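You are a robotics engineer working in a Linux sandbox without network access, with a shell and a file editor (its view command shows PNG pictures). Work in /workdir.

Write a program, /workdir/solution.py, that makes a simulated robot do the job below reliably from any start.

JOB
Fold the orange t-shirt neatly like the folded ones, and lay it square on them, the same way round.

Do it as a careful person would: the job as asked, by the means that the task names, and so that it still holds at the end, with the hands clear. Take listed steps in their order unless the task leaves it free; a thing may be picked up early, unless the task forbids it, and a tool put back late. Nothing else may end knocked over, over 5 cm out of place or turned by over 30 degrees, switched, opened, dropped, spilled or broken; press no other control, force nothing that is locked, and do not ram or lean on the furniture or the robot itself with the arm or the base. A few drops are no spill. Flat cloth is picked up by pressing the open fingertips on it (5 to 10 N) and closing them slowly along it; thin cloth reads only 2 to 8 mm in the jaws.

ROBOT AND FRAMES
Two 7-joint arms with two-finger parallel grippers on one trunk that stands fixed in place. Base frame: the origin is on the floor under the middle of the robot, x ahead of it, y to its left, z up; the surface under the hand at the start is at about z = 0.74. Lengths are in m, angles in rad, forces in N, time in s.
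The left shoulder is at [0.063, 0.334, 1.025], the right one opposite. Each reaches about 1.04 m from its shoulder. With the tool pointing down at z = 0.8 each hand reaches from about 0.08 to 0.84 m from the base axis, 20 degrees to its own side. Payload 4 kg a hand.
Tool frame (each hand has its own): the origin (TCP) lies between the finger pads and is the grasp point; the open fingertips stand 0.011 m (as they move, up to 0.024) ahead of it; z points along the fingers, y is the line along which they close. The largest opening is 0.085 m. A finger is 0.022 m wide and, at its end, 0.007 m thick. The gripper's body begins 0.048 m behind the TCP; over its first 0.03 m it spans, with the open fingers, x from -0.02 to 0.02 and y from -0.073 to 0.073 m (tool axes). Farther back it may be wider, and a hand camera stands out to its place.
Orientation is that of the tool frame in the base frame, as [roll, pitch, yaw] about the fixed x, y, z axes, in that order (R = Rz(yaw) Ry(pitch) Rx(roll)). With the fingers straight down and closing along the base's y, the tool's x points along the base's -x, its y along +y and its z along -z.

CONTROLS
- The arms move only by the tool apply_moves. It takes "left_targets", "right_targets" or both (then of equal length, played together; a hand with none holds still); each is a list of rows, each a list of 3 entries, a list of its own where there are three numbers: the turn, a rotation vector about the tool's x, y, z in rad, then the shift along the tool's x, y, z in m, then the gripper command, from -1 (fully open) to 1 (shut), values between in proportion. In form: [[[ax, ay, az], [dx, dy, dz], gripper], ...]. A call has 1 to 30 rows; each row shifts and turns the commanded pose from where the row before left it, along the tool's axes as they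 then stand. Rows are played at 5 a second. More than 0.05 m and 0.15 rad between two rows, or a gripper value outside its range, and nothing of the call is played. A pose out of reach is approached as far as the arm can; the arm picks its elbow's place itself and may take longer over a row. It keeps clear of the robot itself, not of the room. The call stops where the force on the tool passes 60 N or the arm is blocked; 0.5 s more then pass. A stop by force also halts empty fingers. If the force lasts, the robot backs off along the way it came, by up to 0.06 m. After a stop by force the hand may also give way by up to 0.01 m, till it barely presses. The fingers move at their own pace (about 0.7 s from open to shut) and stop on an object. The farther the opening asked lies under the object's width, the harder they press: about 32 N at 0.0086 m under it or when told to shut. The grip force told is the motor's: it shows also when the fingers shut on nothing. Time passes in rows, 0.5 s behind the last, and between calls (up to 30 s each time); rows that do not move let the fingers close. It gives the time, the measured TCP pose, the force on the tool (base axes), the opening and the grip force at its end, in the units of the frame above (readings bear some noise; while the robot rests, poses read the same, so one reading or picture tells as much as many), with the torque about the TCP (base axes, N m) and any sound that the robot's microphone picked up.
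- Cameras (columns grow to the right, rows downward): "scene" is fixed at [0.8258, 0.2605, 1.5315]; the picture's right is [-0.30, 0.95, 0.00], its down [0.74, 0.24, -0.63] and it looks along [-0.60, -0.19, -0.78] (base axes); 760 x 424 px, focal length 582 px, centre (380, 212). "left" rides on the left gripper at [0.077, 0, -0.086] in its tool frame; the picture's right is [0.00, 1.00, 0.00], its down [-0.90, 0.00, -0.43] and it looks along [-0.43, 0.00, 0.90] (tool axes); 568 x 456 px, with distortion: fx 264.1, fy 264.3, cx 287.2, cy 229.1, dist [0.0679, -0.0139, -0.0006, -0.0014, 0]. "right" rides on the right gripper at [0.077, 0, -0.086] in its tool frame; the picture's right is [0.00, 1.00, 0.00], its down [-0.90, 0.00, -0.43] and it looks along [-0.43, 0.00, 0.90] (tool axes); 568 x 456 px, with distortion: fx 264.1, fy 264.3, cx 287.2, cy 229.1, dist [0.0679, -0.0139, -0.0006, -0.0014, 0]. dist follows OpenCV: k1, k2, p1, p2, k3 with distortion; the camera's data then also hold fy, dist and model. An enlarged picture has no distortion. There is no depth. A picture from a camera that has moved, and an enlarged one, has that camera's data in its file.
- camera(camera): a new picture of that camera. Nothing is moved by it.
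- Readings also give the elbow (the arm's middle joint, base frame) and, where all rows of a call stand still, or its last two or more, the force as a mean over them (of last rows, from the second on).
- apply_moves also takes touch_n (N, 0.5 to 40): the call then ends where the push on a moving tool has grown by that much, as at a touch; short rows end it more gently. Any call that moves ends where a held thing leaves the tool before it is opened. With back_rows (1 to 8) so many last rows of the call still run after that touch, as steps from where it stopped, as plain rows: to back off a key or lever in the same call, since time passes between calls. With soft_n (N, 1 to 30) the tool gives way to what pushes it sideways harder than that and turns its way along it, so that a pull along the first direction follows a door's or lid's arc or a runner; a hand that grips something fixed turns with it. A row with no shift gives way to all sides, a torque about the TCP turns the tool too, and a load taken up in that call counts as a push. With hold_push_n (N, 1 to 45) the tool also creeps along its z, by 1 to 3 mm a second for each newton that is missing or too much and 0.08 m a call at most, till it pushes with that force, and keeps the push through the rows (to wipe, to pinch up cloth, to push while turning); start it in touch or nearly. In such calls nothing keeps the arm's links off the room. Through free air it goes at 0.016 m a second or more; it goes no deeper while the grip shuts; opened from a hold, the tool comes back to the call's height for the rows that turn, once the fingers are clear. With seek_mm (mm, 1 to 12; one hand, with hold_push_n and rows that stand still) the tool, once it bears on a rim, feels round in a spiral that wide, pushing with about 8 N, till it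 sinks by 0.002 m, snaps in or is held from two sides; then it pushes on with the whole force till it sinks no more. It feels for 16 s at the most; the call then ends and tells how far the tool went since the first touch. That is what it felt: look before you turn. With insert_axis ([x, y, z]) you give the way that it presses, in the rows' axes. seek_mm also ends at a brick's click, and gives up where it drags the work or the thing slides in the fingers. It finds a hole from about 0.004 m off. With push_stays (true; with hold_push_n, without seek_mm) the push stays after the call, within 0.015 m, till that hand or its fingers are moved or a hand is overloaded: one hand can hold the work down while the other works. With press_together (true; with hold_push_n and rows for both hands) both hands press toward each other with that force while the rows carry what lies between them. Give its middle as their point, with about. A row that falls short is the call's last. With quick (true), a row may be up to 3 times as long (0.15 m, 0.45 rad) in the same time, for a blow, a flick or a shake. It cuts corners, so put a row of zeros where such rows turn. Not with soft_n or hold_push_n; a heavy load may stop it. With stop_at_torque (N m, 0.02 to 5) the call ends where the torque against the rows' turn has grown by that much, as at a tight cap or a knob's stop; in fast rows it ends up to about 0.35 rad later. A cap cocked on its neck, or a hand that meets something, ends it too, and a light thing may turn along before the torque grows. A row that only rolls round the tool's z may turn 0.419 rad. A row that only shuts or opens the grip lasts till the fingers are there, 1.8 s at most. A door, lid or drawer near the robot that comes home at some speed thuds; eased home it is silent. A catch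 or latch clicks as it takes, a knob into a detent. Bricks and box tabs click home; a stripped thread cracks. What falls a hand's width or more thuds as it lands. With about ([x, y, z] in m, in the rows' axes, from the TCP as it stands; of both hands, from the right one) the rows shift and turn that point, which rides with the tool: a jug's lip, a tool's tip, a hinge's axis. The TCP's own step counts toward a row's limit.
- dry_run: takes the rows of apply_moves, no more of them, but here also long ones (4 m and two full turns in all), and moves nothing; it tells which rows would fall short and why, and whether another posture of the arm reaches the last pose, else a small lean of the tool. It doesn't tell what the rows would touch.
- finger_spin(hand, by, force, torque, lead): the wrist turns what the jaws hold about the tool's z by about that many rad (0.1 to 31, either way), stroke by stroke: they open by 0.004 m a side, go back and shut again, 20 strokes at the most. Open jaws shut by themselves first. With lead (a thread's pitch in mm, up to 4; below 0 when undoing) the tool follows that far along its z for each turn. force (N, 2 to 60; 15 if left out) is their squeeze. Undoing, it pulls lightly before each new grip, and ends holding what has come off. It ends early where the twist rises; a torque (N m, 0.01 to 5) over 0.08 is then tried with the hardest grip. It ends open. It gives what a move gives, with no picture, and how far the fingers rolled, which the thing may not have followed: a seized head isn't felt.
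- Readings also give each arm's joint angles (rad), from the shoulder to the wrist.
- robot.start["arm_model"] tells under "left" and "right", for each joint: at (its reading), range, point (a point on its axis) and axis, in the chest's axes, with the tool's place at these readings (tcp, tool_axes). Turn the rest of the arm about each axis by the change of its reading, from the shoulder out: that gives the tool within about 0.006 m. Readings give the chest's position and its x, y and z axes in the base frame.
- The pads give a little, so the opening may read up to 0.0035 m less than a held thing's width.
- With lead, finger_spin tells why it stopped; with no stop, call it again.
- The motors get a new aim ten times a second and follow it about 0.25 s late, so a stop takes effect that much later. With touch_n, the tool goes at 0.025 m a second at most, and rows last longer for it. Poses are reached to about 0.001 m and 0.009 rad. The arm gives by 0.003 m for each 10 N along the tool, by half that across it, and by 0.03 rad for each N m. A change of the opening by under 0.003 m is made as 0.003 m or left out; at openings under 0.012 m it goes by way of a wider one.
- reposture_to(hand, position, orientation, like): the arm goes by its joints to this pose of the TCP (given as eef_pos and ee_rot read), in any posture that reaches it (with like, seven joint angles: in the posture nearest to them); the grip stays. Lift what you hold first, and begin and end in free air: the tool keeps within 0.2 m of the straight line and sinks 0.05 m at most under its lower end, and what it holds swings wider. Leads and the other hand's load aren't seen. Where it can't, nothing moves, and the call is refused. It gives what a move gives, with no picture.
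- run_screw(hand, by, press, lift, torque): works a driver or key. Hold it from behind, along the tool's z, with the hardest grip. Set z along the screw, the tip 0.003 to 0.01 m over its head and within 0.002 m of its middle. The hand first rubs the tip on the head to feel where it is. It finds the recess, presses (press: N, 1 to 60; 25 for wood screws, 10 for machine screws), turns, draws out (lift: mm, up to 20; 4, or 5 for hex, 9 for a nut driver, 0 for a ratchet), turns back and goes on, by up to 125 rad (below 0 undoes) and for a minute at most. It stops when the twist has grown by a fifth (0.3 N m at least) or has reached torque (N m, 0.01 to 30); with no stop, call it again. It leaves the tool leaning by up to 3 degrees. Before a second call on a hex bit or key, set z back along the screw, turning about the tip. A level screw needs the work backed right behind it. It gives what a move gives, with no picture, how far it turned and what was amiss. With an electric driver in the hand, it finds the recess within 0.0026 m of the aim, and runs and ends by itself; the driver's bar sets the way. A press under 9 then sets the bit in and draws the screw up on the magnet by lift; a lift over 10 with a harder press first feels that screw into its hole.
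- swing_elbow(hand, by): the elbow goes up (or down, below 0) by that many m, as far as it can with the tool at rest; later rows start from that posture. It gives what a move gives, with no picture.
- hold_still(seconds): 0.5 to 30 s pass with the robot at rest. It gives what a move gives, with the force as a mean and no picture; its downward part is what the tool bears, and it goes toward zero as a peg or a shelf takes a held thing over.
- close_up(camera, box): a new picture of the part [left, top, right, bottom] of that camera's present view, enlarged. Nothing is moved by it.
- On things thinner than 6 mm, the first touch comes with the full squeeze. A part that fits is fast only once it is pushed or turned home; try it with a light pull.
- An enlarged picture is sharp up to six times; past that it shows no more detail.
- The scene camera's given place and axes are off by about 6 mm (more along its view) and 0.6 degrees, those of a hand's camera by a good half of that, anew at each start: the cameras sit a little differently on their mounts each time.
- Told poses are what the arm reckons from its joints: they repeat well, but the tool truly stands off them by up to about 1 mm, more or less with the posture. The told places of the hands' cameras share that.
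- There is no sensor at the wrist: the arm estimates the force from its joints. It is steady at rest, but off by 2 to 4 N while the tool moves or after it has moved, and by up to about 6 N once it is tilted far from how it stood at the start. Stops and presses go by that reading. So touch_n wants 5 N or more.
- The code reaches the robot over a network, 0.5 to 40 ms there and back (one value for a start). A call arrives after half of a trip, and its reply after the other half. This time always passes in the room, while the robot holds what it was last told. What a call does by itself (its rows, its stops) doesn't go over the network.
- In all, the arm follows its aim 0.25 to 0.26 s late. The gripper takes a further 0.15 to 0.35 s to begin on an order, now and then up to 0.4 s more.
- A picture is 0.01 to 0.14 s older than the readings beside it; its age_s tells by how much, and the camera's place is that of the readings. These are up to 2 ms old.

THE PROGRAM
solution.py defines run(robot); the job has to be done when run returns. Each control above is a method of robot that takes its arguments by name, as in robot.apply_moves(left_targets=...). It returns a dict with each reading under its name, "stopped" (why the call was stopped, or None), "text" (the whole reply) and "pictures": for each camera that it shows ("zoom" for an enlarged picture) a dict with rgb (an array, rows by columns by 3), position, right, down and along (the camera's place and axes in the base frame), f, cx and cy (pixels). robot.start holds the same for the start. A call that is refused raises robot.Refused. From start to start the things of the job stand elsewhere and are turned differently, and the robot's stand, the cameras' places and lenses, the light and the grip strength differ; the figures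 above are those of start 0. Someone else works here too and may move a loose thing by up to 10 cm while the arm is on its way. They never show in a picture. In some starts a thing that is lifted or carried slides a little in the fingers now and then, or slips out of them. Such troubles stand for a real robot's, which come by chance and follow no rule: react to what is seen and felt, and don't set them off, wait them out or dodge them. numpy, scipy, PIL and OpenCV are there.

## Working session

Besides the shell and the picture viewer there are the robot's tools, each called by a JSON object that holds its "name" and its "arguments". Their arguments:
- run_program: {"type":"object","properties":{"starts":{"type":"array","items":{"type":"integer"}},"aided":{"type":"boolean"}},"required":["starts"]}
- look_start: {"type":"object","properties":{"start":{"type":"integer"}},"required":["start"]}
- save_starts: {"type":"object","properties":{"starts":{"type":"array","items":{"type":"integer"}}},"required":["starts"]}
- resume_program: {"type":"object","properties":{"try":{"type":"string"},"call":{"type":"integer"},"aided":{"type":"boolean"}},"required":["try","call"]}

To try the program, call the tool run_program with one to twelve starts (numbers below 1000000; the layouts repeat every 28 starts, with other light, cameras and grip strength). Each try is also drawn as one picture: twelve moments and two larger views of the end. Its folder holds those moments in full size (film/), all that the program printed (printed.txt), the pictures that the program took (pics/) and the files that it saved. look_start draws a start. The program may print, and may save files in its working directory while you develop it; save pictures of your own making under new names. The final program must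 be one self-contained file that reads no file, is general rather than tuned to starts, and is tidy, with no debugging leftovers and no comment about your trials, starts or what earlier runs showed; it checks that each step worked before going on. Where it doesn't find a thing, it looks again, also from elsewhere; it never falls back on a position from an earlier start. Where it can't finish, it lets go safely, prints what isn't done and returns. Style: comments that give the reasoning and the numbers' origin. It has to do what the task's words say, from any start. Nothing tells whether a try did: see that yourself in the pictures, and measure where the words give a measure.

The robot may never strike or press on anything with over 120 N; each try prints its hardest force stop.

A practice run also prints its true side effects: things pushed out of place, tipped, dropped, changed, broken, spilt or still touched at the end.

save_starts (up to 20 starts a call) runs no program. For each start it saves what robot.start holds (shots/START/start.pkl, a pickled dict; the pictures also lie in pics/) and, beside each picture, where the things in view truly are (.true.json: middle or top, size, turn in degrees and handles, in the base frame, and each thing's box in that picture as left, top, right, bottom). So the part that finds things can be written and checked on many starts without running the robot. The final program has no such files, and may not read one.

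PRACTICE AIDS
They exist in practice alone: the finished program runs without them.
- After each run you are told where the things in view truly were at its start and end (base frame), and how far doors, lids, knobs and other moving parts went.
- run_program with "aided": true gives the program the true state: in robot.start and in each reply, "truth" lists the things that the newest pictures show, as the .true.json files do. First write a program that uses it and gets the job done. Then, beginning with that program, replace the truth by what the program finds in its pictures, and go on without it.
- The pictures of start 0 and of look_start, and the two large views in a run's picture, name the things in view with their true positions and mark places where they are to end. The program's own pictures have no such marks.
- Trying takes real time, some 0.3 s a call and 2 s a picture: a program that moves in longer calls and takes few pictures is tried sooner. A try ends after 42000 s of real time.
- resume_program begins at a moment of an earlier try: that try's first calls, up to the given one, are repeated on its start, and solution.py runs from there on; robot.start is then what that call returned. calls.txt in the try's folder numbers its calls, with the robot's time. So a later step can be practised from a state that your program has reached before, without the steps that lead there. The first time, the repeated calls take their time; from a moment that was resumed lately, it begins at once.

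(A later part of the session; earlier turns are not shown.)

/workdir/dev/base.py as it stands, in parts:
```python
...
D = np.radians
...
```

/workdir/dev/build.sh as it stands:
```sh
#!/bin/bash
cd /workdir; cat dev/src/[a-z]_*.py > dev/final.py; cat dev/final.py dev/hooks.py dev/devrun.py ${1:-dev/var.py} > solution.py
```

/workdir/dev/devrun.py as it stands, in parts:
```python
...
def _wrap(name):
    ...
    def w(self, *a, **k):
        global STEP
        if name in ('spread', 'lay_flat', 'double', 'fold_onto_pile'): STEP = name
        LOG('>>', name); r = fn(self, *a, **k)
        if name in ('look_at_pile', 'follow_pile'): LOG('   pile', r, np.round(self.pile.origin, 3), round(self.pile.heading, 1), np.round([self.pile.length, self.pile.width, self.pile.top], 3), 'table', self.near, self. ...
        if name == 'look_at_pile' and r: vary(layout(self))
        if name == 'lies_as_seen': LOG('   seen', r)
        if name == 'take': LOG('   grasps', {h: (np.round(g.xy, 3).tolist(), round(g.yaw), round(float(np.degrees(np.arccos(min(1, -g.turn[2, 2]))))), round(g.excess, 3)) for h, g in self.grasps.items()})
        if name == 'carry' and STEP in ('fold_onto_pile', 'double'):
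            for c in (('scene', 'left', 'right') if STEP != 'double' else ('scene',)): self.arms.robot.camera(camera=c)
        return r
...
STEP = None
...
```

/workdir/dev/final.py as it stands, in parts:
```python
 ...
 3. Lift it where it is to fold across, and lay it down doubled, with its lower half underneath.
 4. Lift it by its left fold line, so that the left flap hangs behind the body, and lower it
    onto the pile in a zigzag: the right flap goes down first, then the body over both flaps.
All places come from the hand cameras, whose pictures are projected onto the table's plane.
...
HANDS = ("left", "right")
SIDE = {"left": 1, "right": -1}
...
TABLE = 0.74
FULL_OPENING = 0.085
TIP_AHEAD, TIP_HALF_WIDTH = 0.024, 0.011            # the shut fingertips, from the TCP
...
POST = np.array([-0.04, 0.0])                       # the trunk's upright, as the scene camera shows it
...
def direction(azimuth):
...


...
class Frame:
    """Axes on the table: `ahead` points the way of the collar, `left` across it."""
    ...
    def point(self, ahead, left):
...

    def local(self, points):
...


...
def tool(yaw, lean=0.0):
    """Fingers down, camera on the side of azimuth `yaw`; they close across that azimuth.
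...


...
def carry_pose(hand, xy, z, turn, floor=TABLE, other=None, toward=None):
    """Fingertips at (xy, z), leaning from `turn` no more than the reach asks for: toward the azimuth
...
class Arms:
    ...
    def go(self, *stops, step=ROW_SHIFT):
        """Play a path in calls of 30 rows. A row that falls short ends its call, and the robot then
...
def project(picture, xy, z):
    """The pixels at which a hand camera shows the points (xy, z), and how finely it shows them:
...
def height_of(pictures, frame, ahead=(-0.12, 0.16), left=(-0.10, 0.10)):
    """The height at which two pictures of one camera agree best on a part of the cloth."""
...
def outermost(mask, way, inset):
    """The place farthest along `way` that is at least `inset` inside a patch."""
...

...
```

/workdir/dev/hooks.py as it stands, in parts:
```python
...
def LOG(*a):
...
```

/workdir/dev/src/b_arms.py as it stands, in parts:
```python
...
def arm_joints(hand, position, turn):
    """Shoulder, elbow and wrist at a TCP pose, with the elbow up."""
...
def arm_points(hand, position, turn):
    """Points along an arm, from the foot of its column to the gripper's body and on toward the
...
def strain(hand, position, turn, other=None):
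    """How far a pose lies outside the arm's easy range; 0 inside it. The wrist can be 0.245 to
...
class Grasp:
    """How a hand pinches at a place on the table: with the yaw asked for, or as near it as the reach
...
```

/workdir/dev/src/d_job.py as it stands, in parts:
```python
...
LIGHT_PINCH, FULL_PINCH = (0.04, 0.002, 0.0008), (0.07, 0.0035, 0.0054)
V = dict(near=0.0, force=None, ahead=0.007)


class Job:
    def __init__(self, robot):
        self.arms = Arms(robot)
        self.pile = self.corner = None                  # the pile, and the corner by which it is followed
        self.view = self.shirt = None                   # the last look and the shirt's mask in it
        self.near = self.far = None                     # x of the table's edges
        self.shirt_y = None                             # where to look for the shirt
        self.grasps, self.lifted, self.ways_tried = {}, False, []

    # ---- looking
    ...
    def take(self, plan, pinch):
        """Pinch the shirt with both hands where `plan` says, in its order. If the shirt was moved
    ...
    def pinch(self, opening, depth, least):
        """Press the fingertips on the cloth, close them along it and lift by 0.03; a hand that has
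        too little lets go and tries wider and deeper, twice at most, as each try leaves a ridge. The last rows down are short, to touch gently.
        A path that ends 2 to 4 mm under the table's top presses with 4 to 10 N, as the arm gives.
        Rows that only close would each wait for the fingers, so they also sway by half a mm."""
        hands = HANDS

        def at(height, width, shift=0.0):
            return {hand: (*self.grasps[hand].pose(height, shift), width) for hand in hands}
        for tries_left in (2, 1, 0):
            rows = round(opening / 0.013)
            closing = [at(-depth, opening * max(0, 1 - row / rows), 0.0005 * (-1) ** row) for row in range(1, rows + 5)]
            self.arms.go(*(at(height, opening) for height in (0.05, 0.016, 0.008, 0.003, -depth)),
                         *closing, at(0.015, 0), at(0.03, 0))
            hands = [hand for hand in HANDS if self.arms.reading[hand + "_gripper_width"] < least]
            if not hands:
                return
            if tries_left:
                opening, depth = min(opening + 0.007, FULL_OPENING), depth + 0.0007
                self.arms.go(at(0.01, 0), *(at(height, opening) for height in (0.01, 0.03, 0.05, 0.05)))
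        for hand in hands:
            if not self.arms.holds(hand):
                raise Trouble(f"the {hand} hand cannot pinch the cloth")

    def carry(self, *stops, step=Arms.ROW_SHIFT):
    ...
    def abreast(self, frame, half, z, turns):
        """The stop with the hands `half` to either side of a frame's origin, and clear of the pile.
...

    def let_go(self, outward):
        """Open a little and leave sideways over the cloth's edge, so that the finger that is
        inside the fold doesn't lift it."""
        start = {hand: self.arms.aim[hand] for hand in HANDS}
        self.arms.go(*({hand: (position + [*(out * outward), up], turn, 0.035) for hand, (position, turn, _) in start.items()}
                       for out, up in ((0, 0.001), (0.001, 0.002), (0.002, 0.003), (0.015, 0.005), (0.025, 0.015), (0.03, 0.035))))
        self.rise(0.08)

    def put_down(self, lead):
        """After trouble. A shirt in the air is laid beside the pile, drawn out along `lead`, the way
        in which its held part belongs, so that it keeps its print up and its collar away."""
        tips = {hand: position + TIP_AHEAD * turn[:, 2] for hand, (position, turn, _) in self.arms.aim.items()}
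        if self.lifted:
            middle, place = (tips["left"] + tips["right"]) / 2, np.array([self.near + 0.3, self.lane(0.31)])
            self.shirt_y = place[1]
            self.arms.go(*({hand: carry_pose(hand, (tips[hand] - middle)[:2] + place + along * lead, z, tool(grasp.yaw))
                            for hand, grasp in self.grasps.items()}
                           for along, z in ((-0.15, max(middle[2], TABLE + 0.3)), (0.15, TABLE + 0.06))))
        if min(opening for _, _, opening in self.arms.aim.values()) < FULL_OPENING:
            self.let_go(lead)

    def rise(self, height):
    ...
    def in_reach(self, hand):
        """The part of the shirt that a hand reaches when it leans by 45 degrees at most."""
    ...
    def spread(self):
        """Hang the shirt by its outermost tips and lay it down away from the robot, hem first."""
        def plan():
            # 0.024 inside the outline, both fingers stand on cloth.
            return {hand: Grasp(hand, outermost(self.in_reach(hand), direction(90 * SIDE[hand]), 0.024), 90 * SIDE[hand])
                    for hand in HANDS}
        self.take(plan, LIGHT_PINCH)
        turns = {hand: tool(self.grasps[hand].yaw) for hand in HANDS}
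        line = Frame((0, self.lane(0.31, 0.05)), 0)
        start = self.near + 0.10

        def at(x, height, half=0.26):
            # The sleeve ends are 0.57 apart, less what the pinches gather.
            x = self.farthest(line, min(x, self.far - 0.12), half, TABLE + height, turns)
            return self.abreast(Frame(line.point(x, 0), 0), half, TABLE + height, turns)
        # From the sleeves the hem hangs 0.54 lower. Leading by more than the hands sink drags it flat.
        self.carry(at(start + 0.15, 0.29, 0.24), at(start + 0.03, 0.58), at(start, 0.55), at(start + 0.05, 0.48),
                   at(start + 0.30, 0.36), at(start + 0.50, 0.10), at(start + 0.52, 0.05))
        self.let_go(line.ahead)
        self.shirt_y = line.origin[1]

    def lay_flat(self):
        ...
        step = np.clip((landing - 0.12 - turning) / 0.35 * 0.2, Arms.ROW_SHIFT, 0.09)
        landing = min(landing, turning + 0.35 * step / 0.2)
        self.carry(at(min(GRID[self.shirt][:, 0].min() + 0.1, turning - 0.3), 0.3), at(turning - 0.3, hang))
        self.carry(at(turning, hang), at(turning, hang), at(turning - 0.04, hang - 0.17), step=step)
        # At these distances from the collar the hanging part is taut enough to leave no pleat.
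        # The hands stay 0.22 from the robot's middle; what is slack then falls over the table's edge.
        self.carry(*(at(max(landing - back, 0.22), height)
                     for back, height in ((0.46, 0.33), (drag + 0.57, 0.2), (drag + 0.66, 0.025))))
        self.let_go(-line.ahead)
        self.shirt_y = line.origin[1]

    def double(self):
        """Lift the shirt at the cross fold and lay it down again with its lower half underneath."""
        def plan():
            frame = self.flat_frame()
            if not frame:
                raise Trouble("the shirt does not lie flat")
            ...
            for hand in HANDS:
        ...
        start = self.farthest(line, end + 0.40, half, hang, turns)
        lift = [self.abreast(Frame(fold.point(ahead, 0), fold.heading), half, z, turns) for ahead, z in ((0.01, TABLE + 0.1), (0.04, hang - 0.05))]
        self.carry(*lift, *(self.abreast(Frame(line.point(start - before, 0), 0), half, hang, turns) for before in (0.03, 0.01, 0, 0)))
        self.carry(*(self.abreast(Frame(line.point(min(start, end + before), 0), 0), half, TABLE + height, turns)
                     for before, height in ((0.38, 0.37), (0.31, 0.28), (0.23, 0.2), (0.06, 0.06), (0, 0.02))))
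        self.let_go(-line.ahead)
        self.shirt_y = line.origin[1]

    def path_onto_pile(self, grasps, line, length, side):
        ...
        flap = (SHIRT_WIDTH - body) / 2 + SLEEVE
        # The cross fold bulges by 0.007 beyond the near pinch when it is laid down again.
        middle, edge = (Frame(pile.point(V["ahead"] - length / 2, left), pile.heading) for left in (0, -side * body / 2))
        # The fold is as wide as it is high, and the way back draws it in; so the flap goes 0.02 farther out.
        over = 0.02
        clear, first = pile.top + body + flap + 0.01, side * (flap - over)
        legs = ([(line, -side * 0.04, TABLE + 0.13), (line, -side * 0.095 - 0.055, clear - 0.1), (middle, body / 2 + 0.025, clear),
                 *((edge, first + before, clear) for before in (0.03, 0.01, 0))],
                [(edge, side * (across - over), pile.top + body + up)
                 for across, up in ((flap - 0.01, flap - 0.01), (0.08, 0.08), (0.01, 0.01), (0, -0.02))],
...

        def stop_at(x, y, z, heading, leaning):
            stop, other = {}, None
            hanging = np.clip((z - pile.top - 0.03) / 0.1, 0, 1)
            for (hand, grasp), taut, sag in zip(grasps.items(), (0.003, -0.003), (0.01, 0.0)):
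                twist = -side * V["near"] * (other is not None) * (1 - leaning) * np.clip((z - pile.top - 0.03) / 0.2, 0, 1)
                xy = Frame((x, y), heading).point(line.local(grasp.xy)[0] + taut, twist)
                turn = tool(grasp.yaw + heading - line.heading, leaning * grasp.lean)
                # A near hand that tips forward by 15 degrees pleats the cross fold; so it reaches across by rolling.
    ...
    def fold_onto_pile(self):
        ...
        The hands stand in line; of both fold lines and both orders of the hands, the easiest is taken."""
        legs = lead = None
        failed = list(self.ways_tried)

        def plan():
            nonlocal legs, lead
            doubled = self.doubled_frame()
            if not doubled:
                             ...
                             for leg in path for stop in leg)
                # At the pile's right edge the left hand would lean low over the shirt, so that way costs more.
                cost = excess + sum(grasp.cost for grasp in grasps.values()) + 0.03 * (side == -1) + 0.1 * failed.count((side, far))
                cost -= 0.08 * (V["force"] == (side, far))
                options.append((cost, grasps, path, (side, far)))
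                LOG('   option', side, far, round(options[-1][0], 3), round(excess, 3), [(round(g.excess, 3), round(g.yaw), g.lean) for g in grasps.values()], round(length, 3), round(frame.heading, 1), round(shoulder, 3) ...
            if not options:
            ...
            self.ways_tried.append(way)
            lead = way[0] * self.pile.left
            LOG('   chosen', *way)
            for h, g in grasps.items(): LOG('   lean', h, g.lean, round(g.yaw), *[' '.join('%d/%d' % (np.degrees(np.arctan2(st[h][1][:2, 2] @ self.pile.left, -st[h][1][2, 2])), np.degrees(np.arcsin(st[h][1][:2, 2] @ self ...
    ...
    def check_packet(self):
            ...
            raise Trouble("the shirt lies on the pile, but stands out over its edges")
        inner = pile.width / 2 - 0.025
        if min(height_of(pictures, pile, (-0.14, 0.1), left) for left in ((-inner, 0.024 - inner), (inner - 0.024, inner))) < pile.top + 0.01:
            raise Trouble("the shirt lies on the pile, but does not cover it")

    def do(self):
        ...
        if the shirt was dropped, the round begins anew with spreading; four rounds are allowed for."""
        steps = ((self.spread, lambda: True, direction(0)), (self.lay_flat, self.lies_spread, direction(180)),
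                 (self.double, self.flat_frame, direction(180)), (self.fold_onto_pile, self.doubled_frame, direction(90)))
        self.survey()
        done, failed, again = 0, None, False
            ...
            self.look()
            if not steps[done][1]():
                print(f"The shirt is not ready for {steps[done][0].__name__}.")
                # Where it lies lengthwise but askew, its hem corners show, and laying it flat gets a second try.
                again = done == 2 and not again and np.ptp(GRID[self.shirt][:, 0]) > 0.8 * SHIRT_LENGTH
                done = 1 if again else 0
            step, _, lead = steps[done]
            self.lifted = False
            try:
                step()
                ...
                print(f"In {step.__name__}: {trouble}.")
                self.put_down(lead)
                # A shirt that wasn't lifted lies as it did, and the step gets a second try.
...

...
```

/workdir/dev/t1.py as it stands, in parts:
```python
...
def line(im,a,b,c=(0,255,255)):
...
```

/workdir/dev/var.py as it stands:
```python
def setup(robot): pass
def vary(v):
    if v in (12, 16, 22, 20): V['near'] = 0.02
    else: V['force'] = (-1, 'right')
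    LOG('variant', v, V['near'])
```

```bash
cd /workdir && cat dev/hm.py; head -20 runs/035_start12/calls.txt | cut -c1-200; python dev/hm.py 035
```

```text
# hm.py RUN [starts]: height map of the packet from the two last pictures
import sys,re
exec(open('/workdir/dev/fin.py').read().split("if __name__")[0])
out=[]
for d in sorted(glob.glob(f'/workdir/runs/{sys.argv[1]}_start*'),key=lambda d:int(d.split('start')[1])):
    s=d.split('start')[1]
    if len(sys.argv)>2 and s not in sys.argv[2:]: continue
    if re.search('TROUBLE|Traceback|is not folded',open(d+'/printed.txt').read()): continue
    pile=pile_from_log(d); r=[p for k,p in pics(os.path.basename(d)).items() if 'right' in k][-2:]
    a,l=np.meshgrid(np.arange(.22,-.22,-.002),np.arange(.18,-.18,-.002),indexing='ij'); P=pile.point(a,l)
    ims=[np.log(p['rgb'].astype(np.float32).mean(-1)+4) for p in r]; zs=np.arange(0.735,0.86,0.001); S=[]
    G=lambda x,s:cv2.GaussianBlur(x,(0,0),s)
    for z in zs:
        v=[cv2.remap(i,*project(p,P,z)[:2],cv2.INTER_LINEAR) for p,i in zip(r,ims)]
        v=[G(x,0.7)-G(x,3) for x in v]; v=[x/np.sqrt(G(x*x,3)+1e-6) for x in v]
        S.append(G(v[0]*v[1],5))
    H=zs[np.argmax(S,0)]
    im=cv2.applyColorMap(np.clip((H-0.735)/0.11*255,0,255).astype(np.uint8),cv2.COLORMAP_TURBO)[...,::-1]
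    im=cv2.resize(im,None,fx=2,fy=2,interpolation=cv2.INTER_NEAREST)
    aa,ll=pile.local(pile.corners()); cv2.polylines(im,[np.round(np.c_[(.18-ll)/.001,(.22-aa)/.001]).astype(np.int32)],True,(255,255,255),1)
    out.append(label(np.ascontiguousarray(im),s))
save('p.jpg',tile(out,5))
1 8.0 s reposture_to
2 8.7 s apply_moves
3 16.4 s reposture_to
4 17.1 s apply_moves
5 17.1 s camera
6 19.4 s apply_moves
7 19.4 s camera
8 21.7 s apply_moves
9 21.8 s camera
10 22.7 s apply_moves
11 22.7 s camera
12 25.0 s apply_moves
13 25.0 s camera
14 28.1 s apply_moves
15 28.1 s camera
16 31.7 s apply_moves
17 34.6 s apply_moves
18 34.6 s camera
19 36.7 s apply_moves
20 36.7 s camera
```

View /workdir/v/p.jpg

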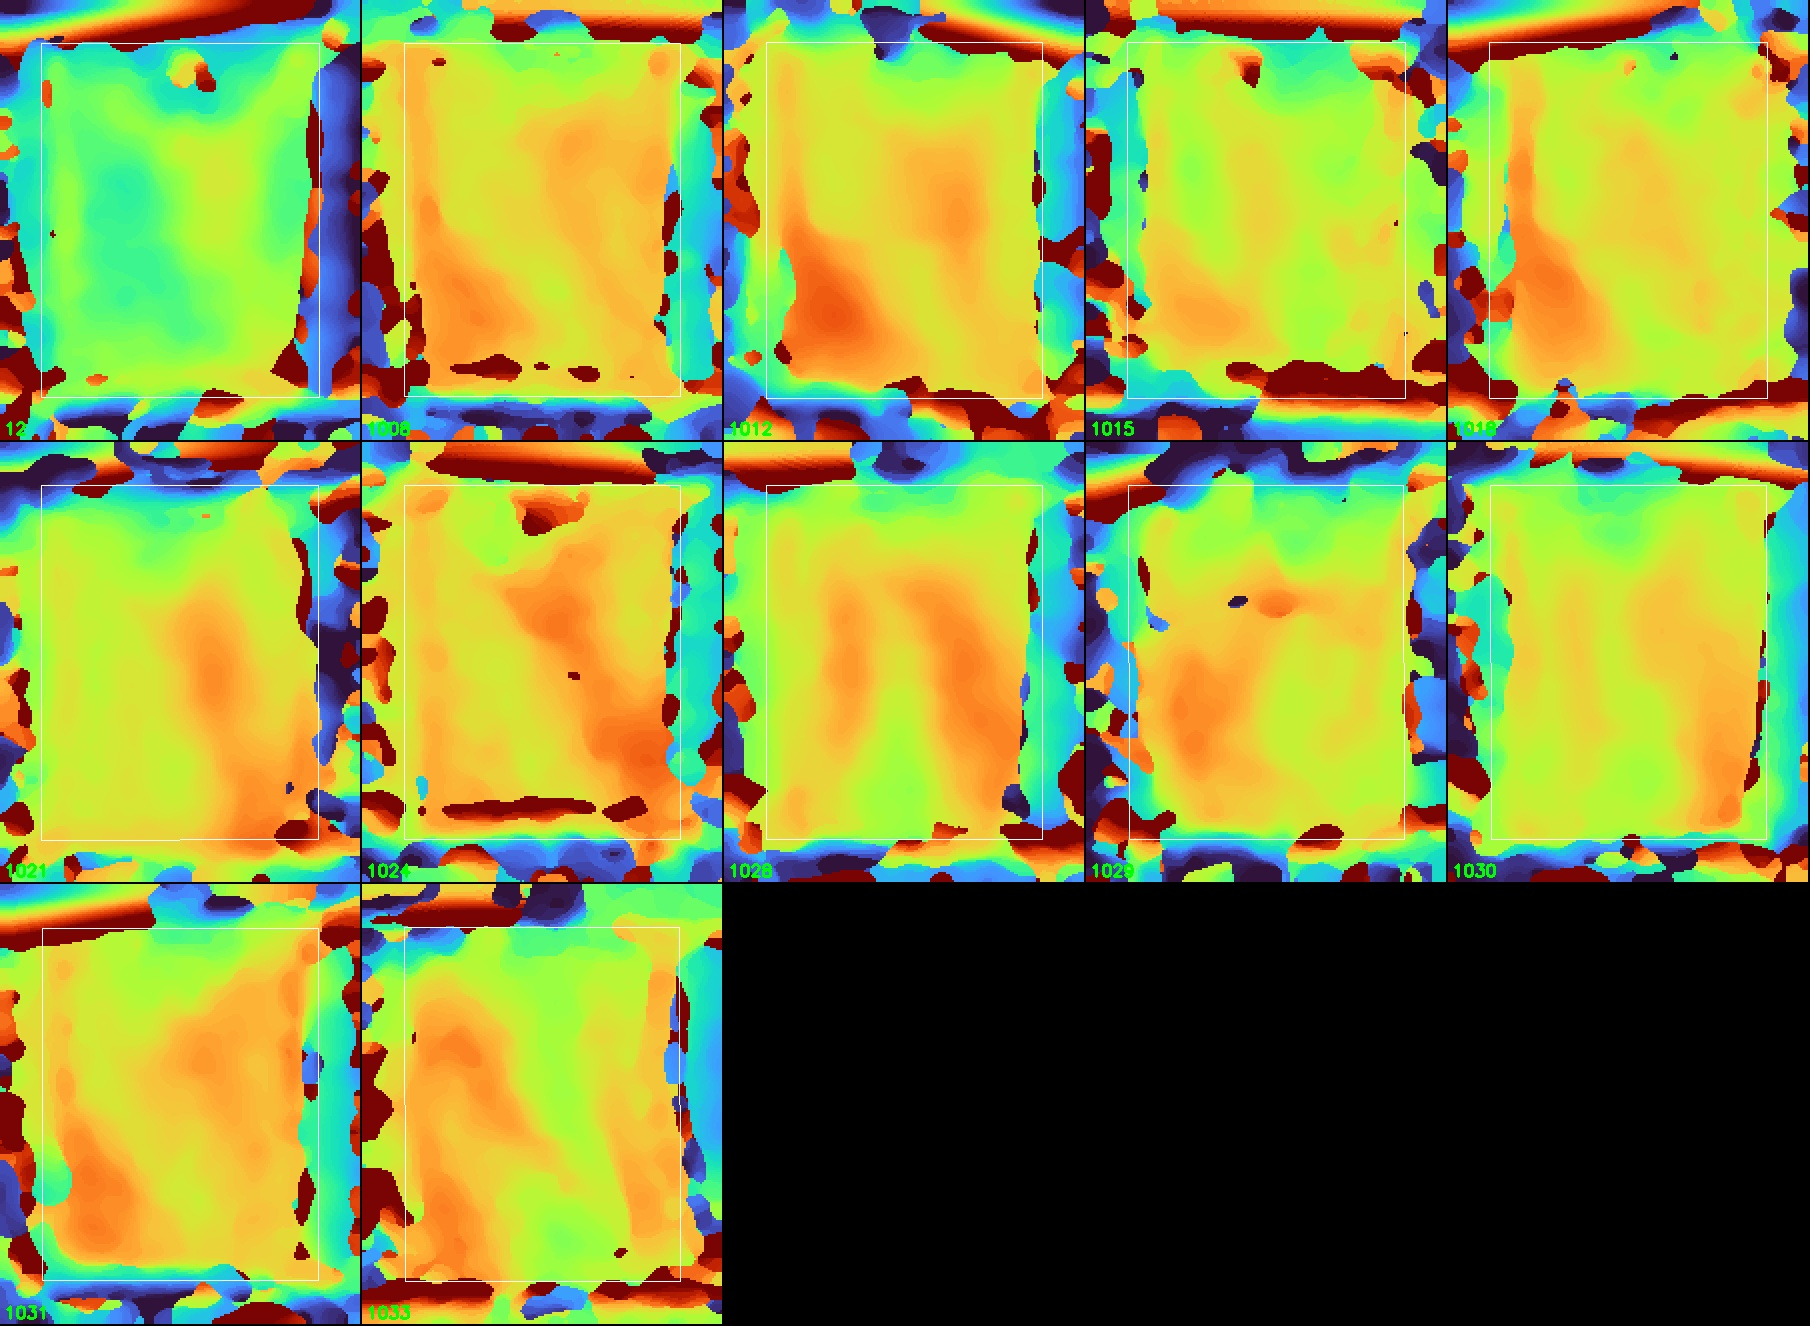

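```bash
cd /workdir && cp -r dev/src dev/old/src_035 && python - <<'E'
import re
p='dev/src/d_job.py'; s=open(p).read()
def rep(a,b,n=1):
    global s
    assert s.count(a)==n,(a,s.count(a)); s=s.replace(a,b)
rep('V = dict(near=0.0, force=None, ahead=0.007)\n','')
rep('''        self.grasps, self.lifted, self.ways_tried = {}, False, []
''','''        self.grasps, self.lifted = {}, False            # the step's pinches, and whether they have lifted
        self.lead = direction(0)                        # the way in which the step draws the shirt out
        self.ways_tried = []                            # (fold line, far hand) of each try at the pile
''')
rep('''        too little lets go and tries wider and deeper, twice at most, as each try leaves a ridge. The last rows down are short, to touch gently.
        A path that ends 2 to 4 mm under the table's top presses with 4 to 10 N, as the arm gives.
        Rows that only close would each wait for the fingers, so they also sway by half a mm."""''',
'''        too little lets go and tries wider and deeper, twice at most, as each try leaves a ridge.
        The last rows down are short, to touch gently. A path that ends 2 to 4 mm under the table's
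        top presses with 4 to 10 N, as the arm gives. Rows that only close would each wait for the
        fingers, so they also sway by half a mm."""''')
rep('''    def let_go(self, outward):
''','''    def let_go(self):
''')
rep('''        self.arms.go(*({hand: (position + [*(out * outward), up], turn, 0.035) for hand, (position, turn, _) in start.items()}
                       for out, up in ((0, 0.001), (0.001, 0.002), (0.002, 0.003), (0.015, 0.005), (0.025, 0.015), (0.03, 0.035))))
''','''        way_out = ((0, 0.001), (0.001, 0.002), (0.002, 0.003), (0.015, 0.005), (0.025, 0.015), (0.03, 0.035))
        self.arms.go(*({hand: (position + [*(out * self.lead), up], turn, 0.035)
                        for hand, (position, turn, _) in start.items()} for out, up in way_out))
''')
rep('''    def put_down(self, lead):
        """After trouble. A shirt in the air is laid beside the pile, drawn out along `lead`, the way
        in which its held part belongs, so that it keeps its print up and its collar away."""''',
'''    def put_down(self):
        """After trouble. A shirt in the air is laid beside the pile, drawn out the way in which its
        held part belongs, so that it keeps its print up and its collar away."""''')
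rep('''            self.arms.go(*({hand: carry_pose(hand, (tips[hand] - middle)[:2] + place + along * lead, z, tool(grasp.yaw))
                            for hand, grasp in self.grasps.items()}
                           for along, z in ((-0.15, max(middle[2], TABLE + 0.3)), (0.15, TABLE + 0.06))))
''','''            way = ((place - 0.15 * self.lead, max(middle[2], TABLE + 0.3)), (place + 0.15 * self.lead, TABLE + 0.06))
            self.arms.go(*({hand: carry_pose(hand, xy + (tips[hand] - middle)[:2], z, tool(grasp.yaw))
                            for hand, grasp in self.grasps.items()} for xy, z in way))
''')
rep('''            self.let_go(lead)
''','''            self.let_go()
''')
rep('''        self.take(plan, LIGHT_PINCH)
        turns = {hand: tool(self.grasps[hand].yaw) for hand in HANDS}
''','''        self.lead = direction(0)
        self.take(plan, LIGHT_PINCH)
        turns = {hand: tool(self.grasps[hand].yaw) for hand in HANDS}
''')
rep('self.let_go(line.ahead)','self.let_go()')
rep('self.let_go(-line.ahead)','self.let_go()',2)
rep('''        self.take(plan, LIGHT_PINCH)
        hem = ''','''        self.lead = direction(180)
        self.take(plan, LIGHT_PINCH)
        hem = ''')
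rep('''        self.take(plan, LIGHT_PINCH)
        left, right = ''','''        self.lead = direction(180)
        self.take(plan, LIGHT_PINCH)
        left, right = ''')
rep('''        lift = [self.abreast(Frame(fold.point(ahead, 0), fold.heading), half, z, turns) for ahead, z in ((0.01, TABLE + 0.1), (0.04, hang - 0.05))]
        self.carry(*lift, *(self.abreast(Frame(line.point(start - before, 0), 0), half, hang, turns) for before in (0.03, 0.01, 0, 0)))
        self.carry(*(self.abreast(Frame(line.point(min(start, end + before), 0), 0), half, TABLE + height, turns)
                     for before, height in ((0.38, 0.37), (0.31, 0.28), (0.23, 0.2), (0.06, 0.06), (0, 0.02))))
''','''
        def at(frame, ahead, z):
            return self.abreast(Frame(frame.point(ahead, 0), frame.heading), half, z, turns)
        # Both halves hang free, and the hands stop gently, so that they don't swing. Then the hands
        # draw back about as fast as they sink, and the cloth stays where it touches.
        self.carry(at(fold, 0.01, TABLE + 0.1), at(fold, 0.04, hang - 0.05),
                   *(at(line, start - before, hang) for before in (0.03, 0.01, 0, 0)))
        self.carry(*(at(line, min(start, end + before), TABLE + height)
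                     for before, height in ((0.38, 0.37), (0.31, 0.28), (0.23, 0.2), (0.06, 0.06), (0, 0.02))))
''')
rep('''        # The cross fold bulges by 0.007 beyond the near pinch when it is laid down again.
        middle, edge = (Frame(pile.point(V["ahead"] - length / 2, left), pile.heading) for left in (0, -side * body / 2))
        # The fold is as wide as it is high, and the way back draws it in; so the flap goes 0.02 farther out.
        over = 0.02
        clear, first = pile.top + body + flap + 0.01, side * (flap - over)
        legs = ([(line, -side * 0.04, TABLE + 0.13), (line, -side * 0.095 - 0.055, clear - 0.1), (middle, body / 2 + 0.025, clear),
                 *((edge, first + before, clear) for before in (0.03, 0.01, 0))],
''','''        # The cross fold bulges by 0.006 beyond the near pinch when it is laid down again.
        middle, edge = (Frame(pile.point(0.006 - length / 2, left), pile.heading) for left in (0, -side * body / 2))
        # The first fold is as wide as it is high, and the way back draws it in; so the flap goes 0.02
        # farther out, and 0.016 more at the near end, which the cross fold stiffens.
        over, near_over = 0.02, 0.016
        clear, first = pile.top + body + flap + 0.01, side * (flap - over)
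        legs = ([(line, -side * 0.04, TABLE + 0.13), (line, -side * 0.095 - 0.055, clear - 0.1),
                 (middle, body / 2 + 0.025, clear), *((edge, first + before, clear) for before in (0.03, 0.01, 0))],
''')
rep('''            hanging = np.clip((z - pile.top - 0.03) / 0.1, 0, 1)
            for (hand, grasp), taut, sag in zip(grasps.items(), (0.003, -0.003), (0.01, 0.0)):
                twist = -side * V["near"] * (other is not None) * (1 - leaning) * np.clip((z - pile.top - 0.03) / 0.2, 0, 1)
                xy = Frame((x, y), heading).point(line.local(grasp.xy)[0] + taut, twist)
''','''            hanging, high = np.clip((z - pile.top - 0.03) / np.array([0.1, 0.2]), 0, 1)
            for (hand, grasp), taut, sag, out in zip(grasps.items(), (0.003, -0.003), (0.01, 0.0), (0.0, near_over)):
                # A hand that leant forward has pinched with the near corner of its fingertips.
                corner = TIP_HALF_WIDTH * np.clip(grasp.turn[:2, 2] @ line.ahead / 0.25, -1, 1)
                xy = Frame((x, y), heading).point(line.local(grasp.xy)[0] + taut + (1 - leaning) * corner,
                                                  -side * (1 - leaning) * high * out)
''')
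rep('''        legs = lead = None
        failed = list(self.ways_tried)

        def plan():
            nonlocal legs, lead
''','''        legs, failed = None, list(self.ways_tried)

        def plan():
            nonlocal legs
''')
s=re.sub(r"\n[^\n]*(LOG\(|V\[\"force\"\])[^\n]*","",s)
rep('''                # At the pile's right edge the left hand would lean low over the shirt, so that way costs more.
                cost = excess + sum(grasp.cost for grasp in grasps.values()) + 0.03 * (side == -1) + 0.1 * failed.count((side, far))
''','''                # At the pile's right edge the left hand would lean low over the shirt, so that way
                # costs more; a way that has failed comes last.
                cost = excess + sum(grasp.cost for grasp in grasps.values())
                cost += 0.03 * (side == -1) + 0.1 * failed.count((side, far))
''')
rep('''            lead = way[0] * self.pile.left
''','''            self.lead = way[0] * self.pile.left
''')
rep('''        self.let_go(lead)
''','''        self.let_go()
''')
rep('''        inner = pile.width / 2 - 0.025
        if min(height_of(pictures, pile, (-0.14, 0.1), left) for left in ((-inner, 0.024 - inner), (inner - 0.024, inner))) < pile.top + 0.01:
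''','''        inner = pile.width / 2 - 0.025
        strips = ((-inner, 0.024 - inner), (inner - 0.024, inner))
        if min(height_of(pictures, pile, (-0.14, 0.1), strip) for strip in strips) < pile.top + 0.01:
''')
rep('''        steps = ((self.spread, lambda: True, direction(0)), (self.lay_flat, self.lies_spread, direction(180)),
                 (self.double, self.flat_frame, direction(180)), (self.fold_onto_pile, self.doubled_frame, direction(90)))
''','''        steps = (self.spread, self.lay_flat, self.double, self.fold_onto_pile)
        ready = (lambda: True, self.lies_spread, self.flat_frame, self.doubled_frame)
''')
rep('''            if not steps[done][1]():
                print(f"The shirt is not ready for {steps[done][0].__name__}.")
''','''            if not ready[done]():
                print(f"The shirt is not ready for {steps[done].__name__}.")
''')
rep('''            step, _, lead = steps[done]
            self.lifted = False
''','''            step, self.lifted = steps[done], False
''')
rep('self.put_down(lead)','self.put_down()')
open(p,'w').write(s)
p='dev/src/a_head.py'; s=open(p).read()
rep(''' 4. Lift it by its left fold line, so that the left flap hangs behind the body, and lower it
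    onto the pile in a zigzag: the right flap goes down first, then the body over both flaps.''',
''' 4. Lift it by one long fold line, so that the flap on that side hangs behind the body, and lower
    it onto the pile in a zigzag: the other flap goes down first, then the body over both flaps.''')
open(p,'w').write(s)
E
bash dev/build.sh; awk 'length>120{print FILENAME": "FNR": "length": "$0}' dev/src/*.py; python -m pyflakes dev/final.py 2>&1 | head
```

```text
dev/src/b_arms.py: 170: 122:                     [Rotation.from_matrix(turn.T @ goal_turn).as_rotvec().tolist(), (turn.T @ (goal - position)).tolist(),
dev/src/c_see.py: 184: 129:         views = [cv2.remap(image, *project(picture, patch, z)[:2], cv2.INTER_LINEAR) for picture, image in zip(pictures, images)]
dev/src/d_job.py: 289: 121:             return {hand: Grasp(hand, outermost(self.in_reach(hand), direction(90 * SIDE[hand]), 0.024), 90 * SIDE[hand])
python3.13: No module named pyflakes
```

```bash
cd /workdir && python - <<'E'
def edit(p,pairs):
    s=open(p).read()
    for a,b in pairs:
        assert s.count(a)==1,(a,s.count(a)); s=s.replace(a,b)
    open(p,'w').write(s)
edit('dev/src/b_arms.py',[('''                    [Rotation.from_matrix(turn.T @ goal_turn).as_rotvec().tolist(), (turn.T @ (goal - position)).tolist(),
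                     float(np.clip(1 - 2 * opening / FULL_OPENING, -1, 1))]
''','''                    [Rotation.from_matrix(turn.T @ goal_turn).as_rotvec().tolist(),
                     (turn.T @ (goal - position)).tolist(), float(np.clip(1 - 2 * opening / FULL_OPENING, -1, 1))]
''')])
edit('dev/src/c_see.py',[('''        views = [cv2.remap(image, *project(picture, patch, z)[:2], cv2.INTER_LINEAR) for picture, image in zip(pictures, images)]
''','''        views = [cv2.remap(image, *project(picture, patch, z)[:2], cv2.INTER_LINEAR)
                 for picture, image in zip(pictures, images)]
''')])
edit('dev/src/d_job.py',[('''            return {hand: Grasp(hand, outermost(self.in_reach(hand), direction(90 * SIDE[hand]), 0.024), 90 * SIDE[hand])
                    for hand in HANDS}
''','''            return {hand: Grasp(hand, outermost(self.in_reach(hand), direction(90 * side), 0.024), 90 * side)
                    for hand, side in SIDE.items()}
''')])
# dev: log the chosen way through the hooks
s=open('dev/devrun.py').read()
s=s.replace("        if name == 'take': LOG(","        if name == 'take' and STEP == 'fold_onto_pile': LOG('   chosen', *self.ways_tried[-1])\n        if name == 'take': LOG(")
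open('dev/devrun.py','w').write(s)
open('dev/var.py','w').write("def setup(robot): pass\ndef vary(v): LOG('variant', v, '')\n")
E
bash dev/build.sh; python - <<'E'
import ast,collections
src=open('/workdir/dev/final.py').read(); t=ast.parse(src)
names=collections.Counter()
for n in ast.walk(t):
    if isinstance(n,ast.Name): names[n.id]+=1
    if isinstance(n,ast.Attribute): names[n.attr]+=1
for n in ast.walk(t):
    if isinstance(n,(ast.FunctionDef,ast.ClassDef)) and names[n.name]==0: print('unused def',n.name)
    if isinstance(n,ast.Name) and isinstance(n.ctx,ast.Store) and names[n.id]==1: print('unused var',n.id,n.lineno)
E
cd dev && time ./mockall.sh
```

```text
unused def run
start 0  ((0.138), 106) cpu 11   1 left| END 
start 1  ((0.125), 107) cpu 10   1 left| END 
start 2  ((0.132), 105) cpu 10   1 left| END 
start 3  ((0.138), 105) cpu 11   1 left| END 
start 4  ((0.13), 107) cpu 12   1 left| END 
start 5  ((0.141), 105) cpu 11   1 left| END 
start 6  ((0.133), 105) cpu 11   1 left| END 
start 7  ((0.125), 106) cpu 9   1 left| END 
start 8  ((0.13), 105) cpu 10   1 left| END 
start 9  ((0.138), 105) cpu 11   1 left| END 
start 10  ((0.132), 111) cpu 9   1 right| END 
start 11  ((0.133), 115) cpu 9   -1 left| END 
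start 12  ((0.144), 112) cpu 9   1 right| END 
start 13  ((0.127), 110) cpu 8   1 right| END 
start 14  ((0.127), 112) cpu 11   -1 right| END 
start 15  ((0.11), 65) cpu 12   -1 right| END 
start 16  ((0.126), 124) cpu 9   1 right| END 
start 17  ((0.127), 106) cpu 9   1 left| END 
start 18  ((0.127), 111) cpu 10   1 right| END 
start 19  ((0.146), 115) cpu 11   -1 left| END 
start 20  ((0.132), 116) cpu 11   1 right| END 
start 21  ((0.139), 112) cpu 12   1 right| END 
start 22  ((0.126), 124) cpu 10   1 right| END 
start 23  ((0.142), 105) cpu 12   1 left| END 
start 24  ((0.127), 107) cpu 10   1 left| END 
start 25  ((0.129), 105) cpu 9   1 left| END 
start 26  ((0.131), 110) cpu 9   1 right| END 
start 27  ((0.134), 107) cpu 9   1 left| END 
real	2m30.693s
user	4m46.559s
sys	0m9.610s
```

```bash
cd /workdir && ls dev/final.py solution.py && grep -n "LOG\|V\[" dev/final.py; cat > dev/var.py <<'E'
def setup(robot): pass
def vary(v): LOG('variant', v, '')
E
cat > dev/build.sh <<'E'
#!/bin/bash
cd /workdir; cat dev/src/[a-z]_*.py > dev/final.py
sed "s/^\( *\)options.append((cost, grasps, path, (side, far)))/&\n\1LOG('   option', side, far, round(cost, 3), round(excess, 3), [(round(g.excess, 3), round(g.yaw), g.lean) for g in grasps.values()], round(length, 3), round(frame.heading, 1), round(shoulder, 3))/" dev/final.py | cat - dev/hooks.py dev/devrun.py ${1:-dev/var.py} > solution.py
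E
bash dev/build.sh; grep -c "LOG('   option'" solution.py; cd dev; ./mockall.sh
```

```text
dev/final.py
solution.py
1
start 0  ((0.138), 106) cpu 9   1 right 0.014 0.005 6 27 0 6| 1 left 0.0 0.0 0 0 0 0| -1 right 0.034 0.004 0 0 0 0| -1 left 0.032 0.002 0 0 0 0| 1 left| END 
start 1  ((0.125), 107) cpu 9   1 right 0.009 0.005 6 18 0 0| 1 left 0.001 0.001 0 0 0 0| -1 right 0.035 0.005 0 0 0 0| -1 left 0.03 0.0 0 0 0 0| 1 left| END 
start 2  ((0.132), 105) cpu 9   1 right 0.017 0.004 6 33 0 12| 1 left 0.012 0.012 0 0 0 0| -1 right 0.036 0.006 0 0 0 0| -1 left 0.03 0.0 0 6 0 0| 1 left| END 
start 3  ((0.138), 105) cpu 10   1 right 0.012 0.005 6 24 0 3| 1 left 0.001 0.001 0 0 0 0| -1 right 0.036 0.006 0 0 0 0| -1 left 0.033 0.003 0 0 0 0| 1 left| END 
start 4  ((0.13), 107) cpu 10   1 right 0.008 0.005 6 15 0 0| 1 left 0.0 0.0 0 0 0 0| -1 right 0.038 0.008 0 0 0 0| -1 left 0.03 0.0 0 0 0 0| 1 left| END 
start 5  ((0.141), 105) cpu 9   1 right 0.01 0.005 0 21 0 3| 1 left 0.0 0.0 0 0 0 0| -1 right 0.037 0.007 0 0 0 0| -1 left 0.03 0.0 0 0 0 0| 1 left| END 
start 6  ((0.133), 105) cpu 9   1 right 0.118 0.006 6 36 -132 42| 1 left 0.005 0.005 0 0 0 0| -1 right 0.034 0.004 0 0 0 0| -1 left 0.03 0.0 0 0 0 0| 1 left| END 
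start 7  ((0.125), 106) cpu 9   1 right 0.011 0.004 6 24 0 6| 1 left 0.008 0.008 0 0 0 0| -1 right 0.036 0.006 0 0 0 0| -1 left 0.031 0.0 0 12 0 0| 1 left| END 
start 8  ((0.13), 105) cpu 8   1 right 0.026 0.006 12 39 0 15| 1 left 0.003 0.003 0 0 0 0| -1 right 0.034 0.004 0 0 0 0| -1 left 0.033 0.003 0 3 0 0| 1 left| END 
start 9  ((0.138), 105) cpu 9   1 right 0.014 0.005 6 27 0 6| 1 left 0.001 0.001 0 0 0 0| -1 right 0.039 0.009 0 0 0 0| -1 left 0.033 0.003 0 0 0 0| 1 left| END 
start 10  ((0.132), 111) cpu 10   1 right 0.008 0.004 6 18 0 0| 1 left 0.058 0.058 0 0 0 0| -1 right 0.035 0.005 0 0 0 0| -1 left 0.079 0.047 0 15 0 0| 1 right| END 
start 11  ((0.133), 115) cpu 9   1 right 0.139 0.002 0.05 48 60 0 0| 1 left 0.069 0.004 0 0 36 60| -1 right 0.045 0.001 6 33 0 15| -1 left 0.04 0.003 0 0 12 21| -1 left| END 
start 12  ((0.144), 112) cpu 10   1 right 0.004 0.004 0 6 0 0| 1 left 0.022 0.022 0 0 0 0| -1 right 0.036 0.006 0 0 0 0| -1 left 0.033 0.003 0 0 0 0| 1 right| END 
start 13  ((0.127), 110) cpu 9   1 right 0.016 0.006 6 30 0 9| 1 left 0.034 0.034 0 0 0 0| -1 right 0.035 0.005 0 0 0 0| -1 left 0.054 0.023 0 9 0 0| 1 right| END 
start 14  ((0.127), 112) cpu 10   1 right 0.038 0.037 0 9 0 0| 1 left 0.057 0.057 0 0 0 0| -1 right 0.037 0.007 0 0 0 0| -1 left 0.058 0.027 0 9 0 0| -1 right| END 
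start 15  ((0.11), 65) cpu 9   1 right 0.216 0.02 0.096 54 60 0 0| 1 left 0.1 0.003 0 0 54 57| -1 right 0.054 0.004 12 39 0 15| -1 left 0.056 0.005 0 0 24 30| -1 right| END 
start 16  ((0.126), 124) cpu 9   1 right 0.006 0.005 0 9 0 0| 1 left 0.045 0.045 0 0 0 0| -1 right 0.035 0.005 0 0 0 0| -1 left 0.054 0.022 0 12 0 0| 1 right| END 
start 17  ((0.127), 106) cpu 10   1 right 0.011 0.008 6 15 0 0| 1 left 0.004 0.004 0 0 0 0| -1 right 0.038 0.008 0 0 0 0| -1 left 0.034 0.004 0 0 0 0| 1 left| END 
start 18  ((0.127), 111) cpu 11   1 right 0.021 0.02 0 3 0 0| 1 left 0.088 0.088 0 0 0 0| -1 right 0.034 0.004 0 0 0 0| -1 left 0.098 0.066 0 15 0 0| 1 right| END 
start 19  ((0.146), 115) cpu 9   1 right 0.104 0.004 54 60 0 0| 1 left 0.121 0.002 0 0 66 48| -1 right 0.036 0.003 6 15 0 0| -1 left 0.035 0.005 0 0 0 0| -1 left| END 
start 20  ((0.132), 116) cpu 9   1 right 0.006 0.006 0 0 0 0| 1 left 0.064 0.064 0 0 0 0| -1 right 0.035 0.005 0 0 0 0| -1 left 0.072 0.042 0 9 0 0| 1 right| END 
start 21  ((0.139), 112) cpu 9   1 right 0.006 0.006 0 0 0 0| 1 left 0.058 0.058 0 0 0 0| -1 right 0.037 0.007 0 0 0 0| -1 left 0.071 0.04 0 3 0 0| 1 right| END 
start 22  ((0.126), 124) cpu 9   1 right 0.006 0.006 0 0 0 0| 1 left 0.036 0.036 0 0 0 0| -1 right 0.038 0.008 0 0 0 0| -1 left 0.04 0.01 0 3 0 0| 1 right| END 
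start 23  ((0.142), 105) cpu 9   1 right 0.008 0.004 0 21 0 3| 1 left 0.0 0.0 0 0 0 0| -1 right 0.037 0.007 0 0 0 0| -1 left 0.031 0.001 0 0 0 0| 1 left| END 
start 24  ((0.127), 107) cpu 9   1 right 0.011 0.007 6 18 0 0| 1 left 0.0 0.0 0 0 0 0| -1 right 0.037 0.007 0 0 0 0| -1 left 0.031 0.001 0 0 0 0| 1 left| END 
start 25  ((0.129), 105) cpu 9   1 right 0.053 0.005 6 39 -36 18| 1 left 0.004 0.004 0 0 0 0| -1 right 0.033 0.003 0 0 0 0| -1 left 0.032 0.001 0 3 0 0| 1 left| END 
start 26  ((0.131), 110) cpu 9   1 right 0.028 0.027 0 12 0 0| 1 left 0.107 0.107 0 0 0 0| -1 right 0.036 0.006 0 0 0 0| -1 left 0.127 0.088 0 27 0 9| 1 right| END 
start 27  ((0.134), 107) cpu 9   1 right 0.119 0.007 6 36 -132 42| 1 left 0.005 0.005 0 0 0 0| -1 right 0.036 0.006 0 0 0 0| -1 left 0.034 0.004 0 0 0 0| 1 left| END 
```

```bash
cd /workdir && cat > dev/var_dbg.py <<'E'
def setup(robot): pass
def vary(v): pass
_p = Job.path_onto_pile
def pp(self, grasps, line, length, side):
    path = _p(self, grasps, line, length, side)
    far, near = grasps
    if (side, far) == (1, 'right'):
        for i, leg in enumerate(path):
            for st in leg:
                o = arm_points(far, *st[far]); sh, el, wr = arm_joints(near, *st[near]); T = st[near][1]
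                pts = arm_points(near, *st[near]); D = cdist(o, pts); a, b = np.unravel_index(D.argmin(), D.shape)
                s = strain(near, *st[near], o)
                if s > 0.008: print(i, np.round(st[near][0], 3), 'strain', round(s, 3), 'span', round(np.linalg.norm(wr - sh), 3), 'gap', round(D.min(), 3), a % 5, b % 5, 'post', round(np.linalg.norm(pts[:, :2] - POST, axis=1).min(), 3), 'roll', round(np.degrees(np.arccos(-T[2, 2]))))
    return path
Job.path_onto_pile = pp
E
bash dev/build.sh dev/var_dbg.py; cd dev; for s in 14 18 26; do python mock2.py $s 2>&1 | cut -c1-160; done
```

```text
1 [ 0.437 -0.64   1.045] strain 0.028 span 0.733 gap 0.179 1 2 post 0.218 roll 90
1 [ 0.441 -0.649  1.015] strain 0.037 span 0.742 gap 0.193 1 2 post 0.218 roll 90
Not done: the shirt lies on the pile, but does not cover it.
start 14 time 191 calls 134 releases 4 gap (np.float64(0.127), 112) cpu 10
  SHORT call 37 phase 1 left 0.004 5 [0.909 0.31  0.847] [ 0.03  1.4   0.36  0.03 -0.36  1.31 -1.59]
1 [ 0.429 -0.611  1.045] strain 0.011 span 0.716 gap 0.233 1 3 post 0.245 roll 90
1 [ 0.43  -0.621  1.015] strain 0.02 span 0.725 gap 0.245 1 3 post 0.244 roll 90
Not done: the shirt lies on the pile, but does not cover it.
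start 18 time 185 calls 133 releases 4 gap (np.float64(0.127), 111) cpu 11
1 [ 0.411 -0.608  1.045] strain 0.018 span 0.723 gap 0.253 1 3 post 0.253 roll 90
1 [ 0.411 -0.618  1.015] strain 0.027 span 0.732 gap 0.263 1 3 post 0.251 roll 90
Not done: the shirt lies on the pile, but does not cover it.
start 26 time 182 calls 132 releases 4 gap (np.float64(0.131), 110) cpu 9
```

```bash
cd /workdir && sed -i 's/cost += 0.03 \* (side == -1)/cost += 0.04 * (side == -1)/' dev/src/d_job.py && grep -n "side == -1" dev/src/d_job.py && bash dev/build.sh && cp dev/final.py solution.py && python -c "import ast;ast.parse(open('solution.py').read())" && grep -c LOG solution.py; cp -r dev/src dev/old/src_036; wc -l solution.py
```

```text
461:                cost += 0.04 * (side == -1) + 0.1 * failed.count((side, far))
0
1054 solution.py
```

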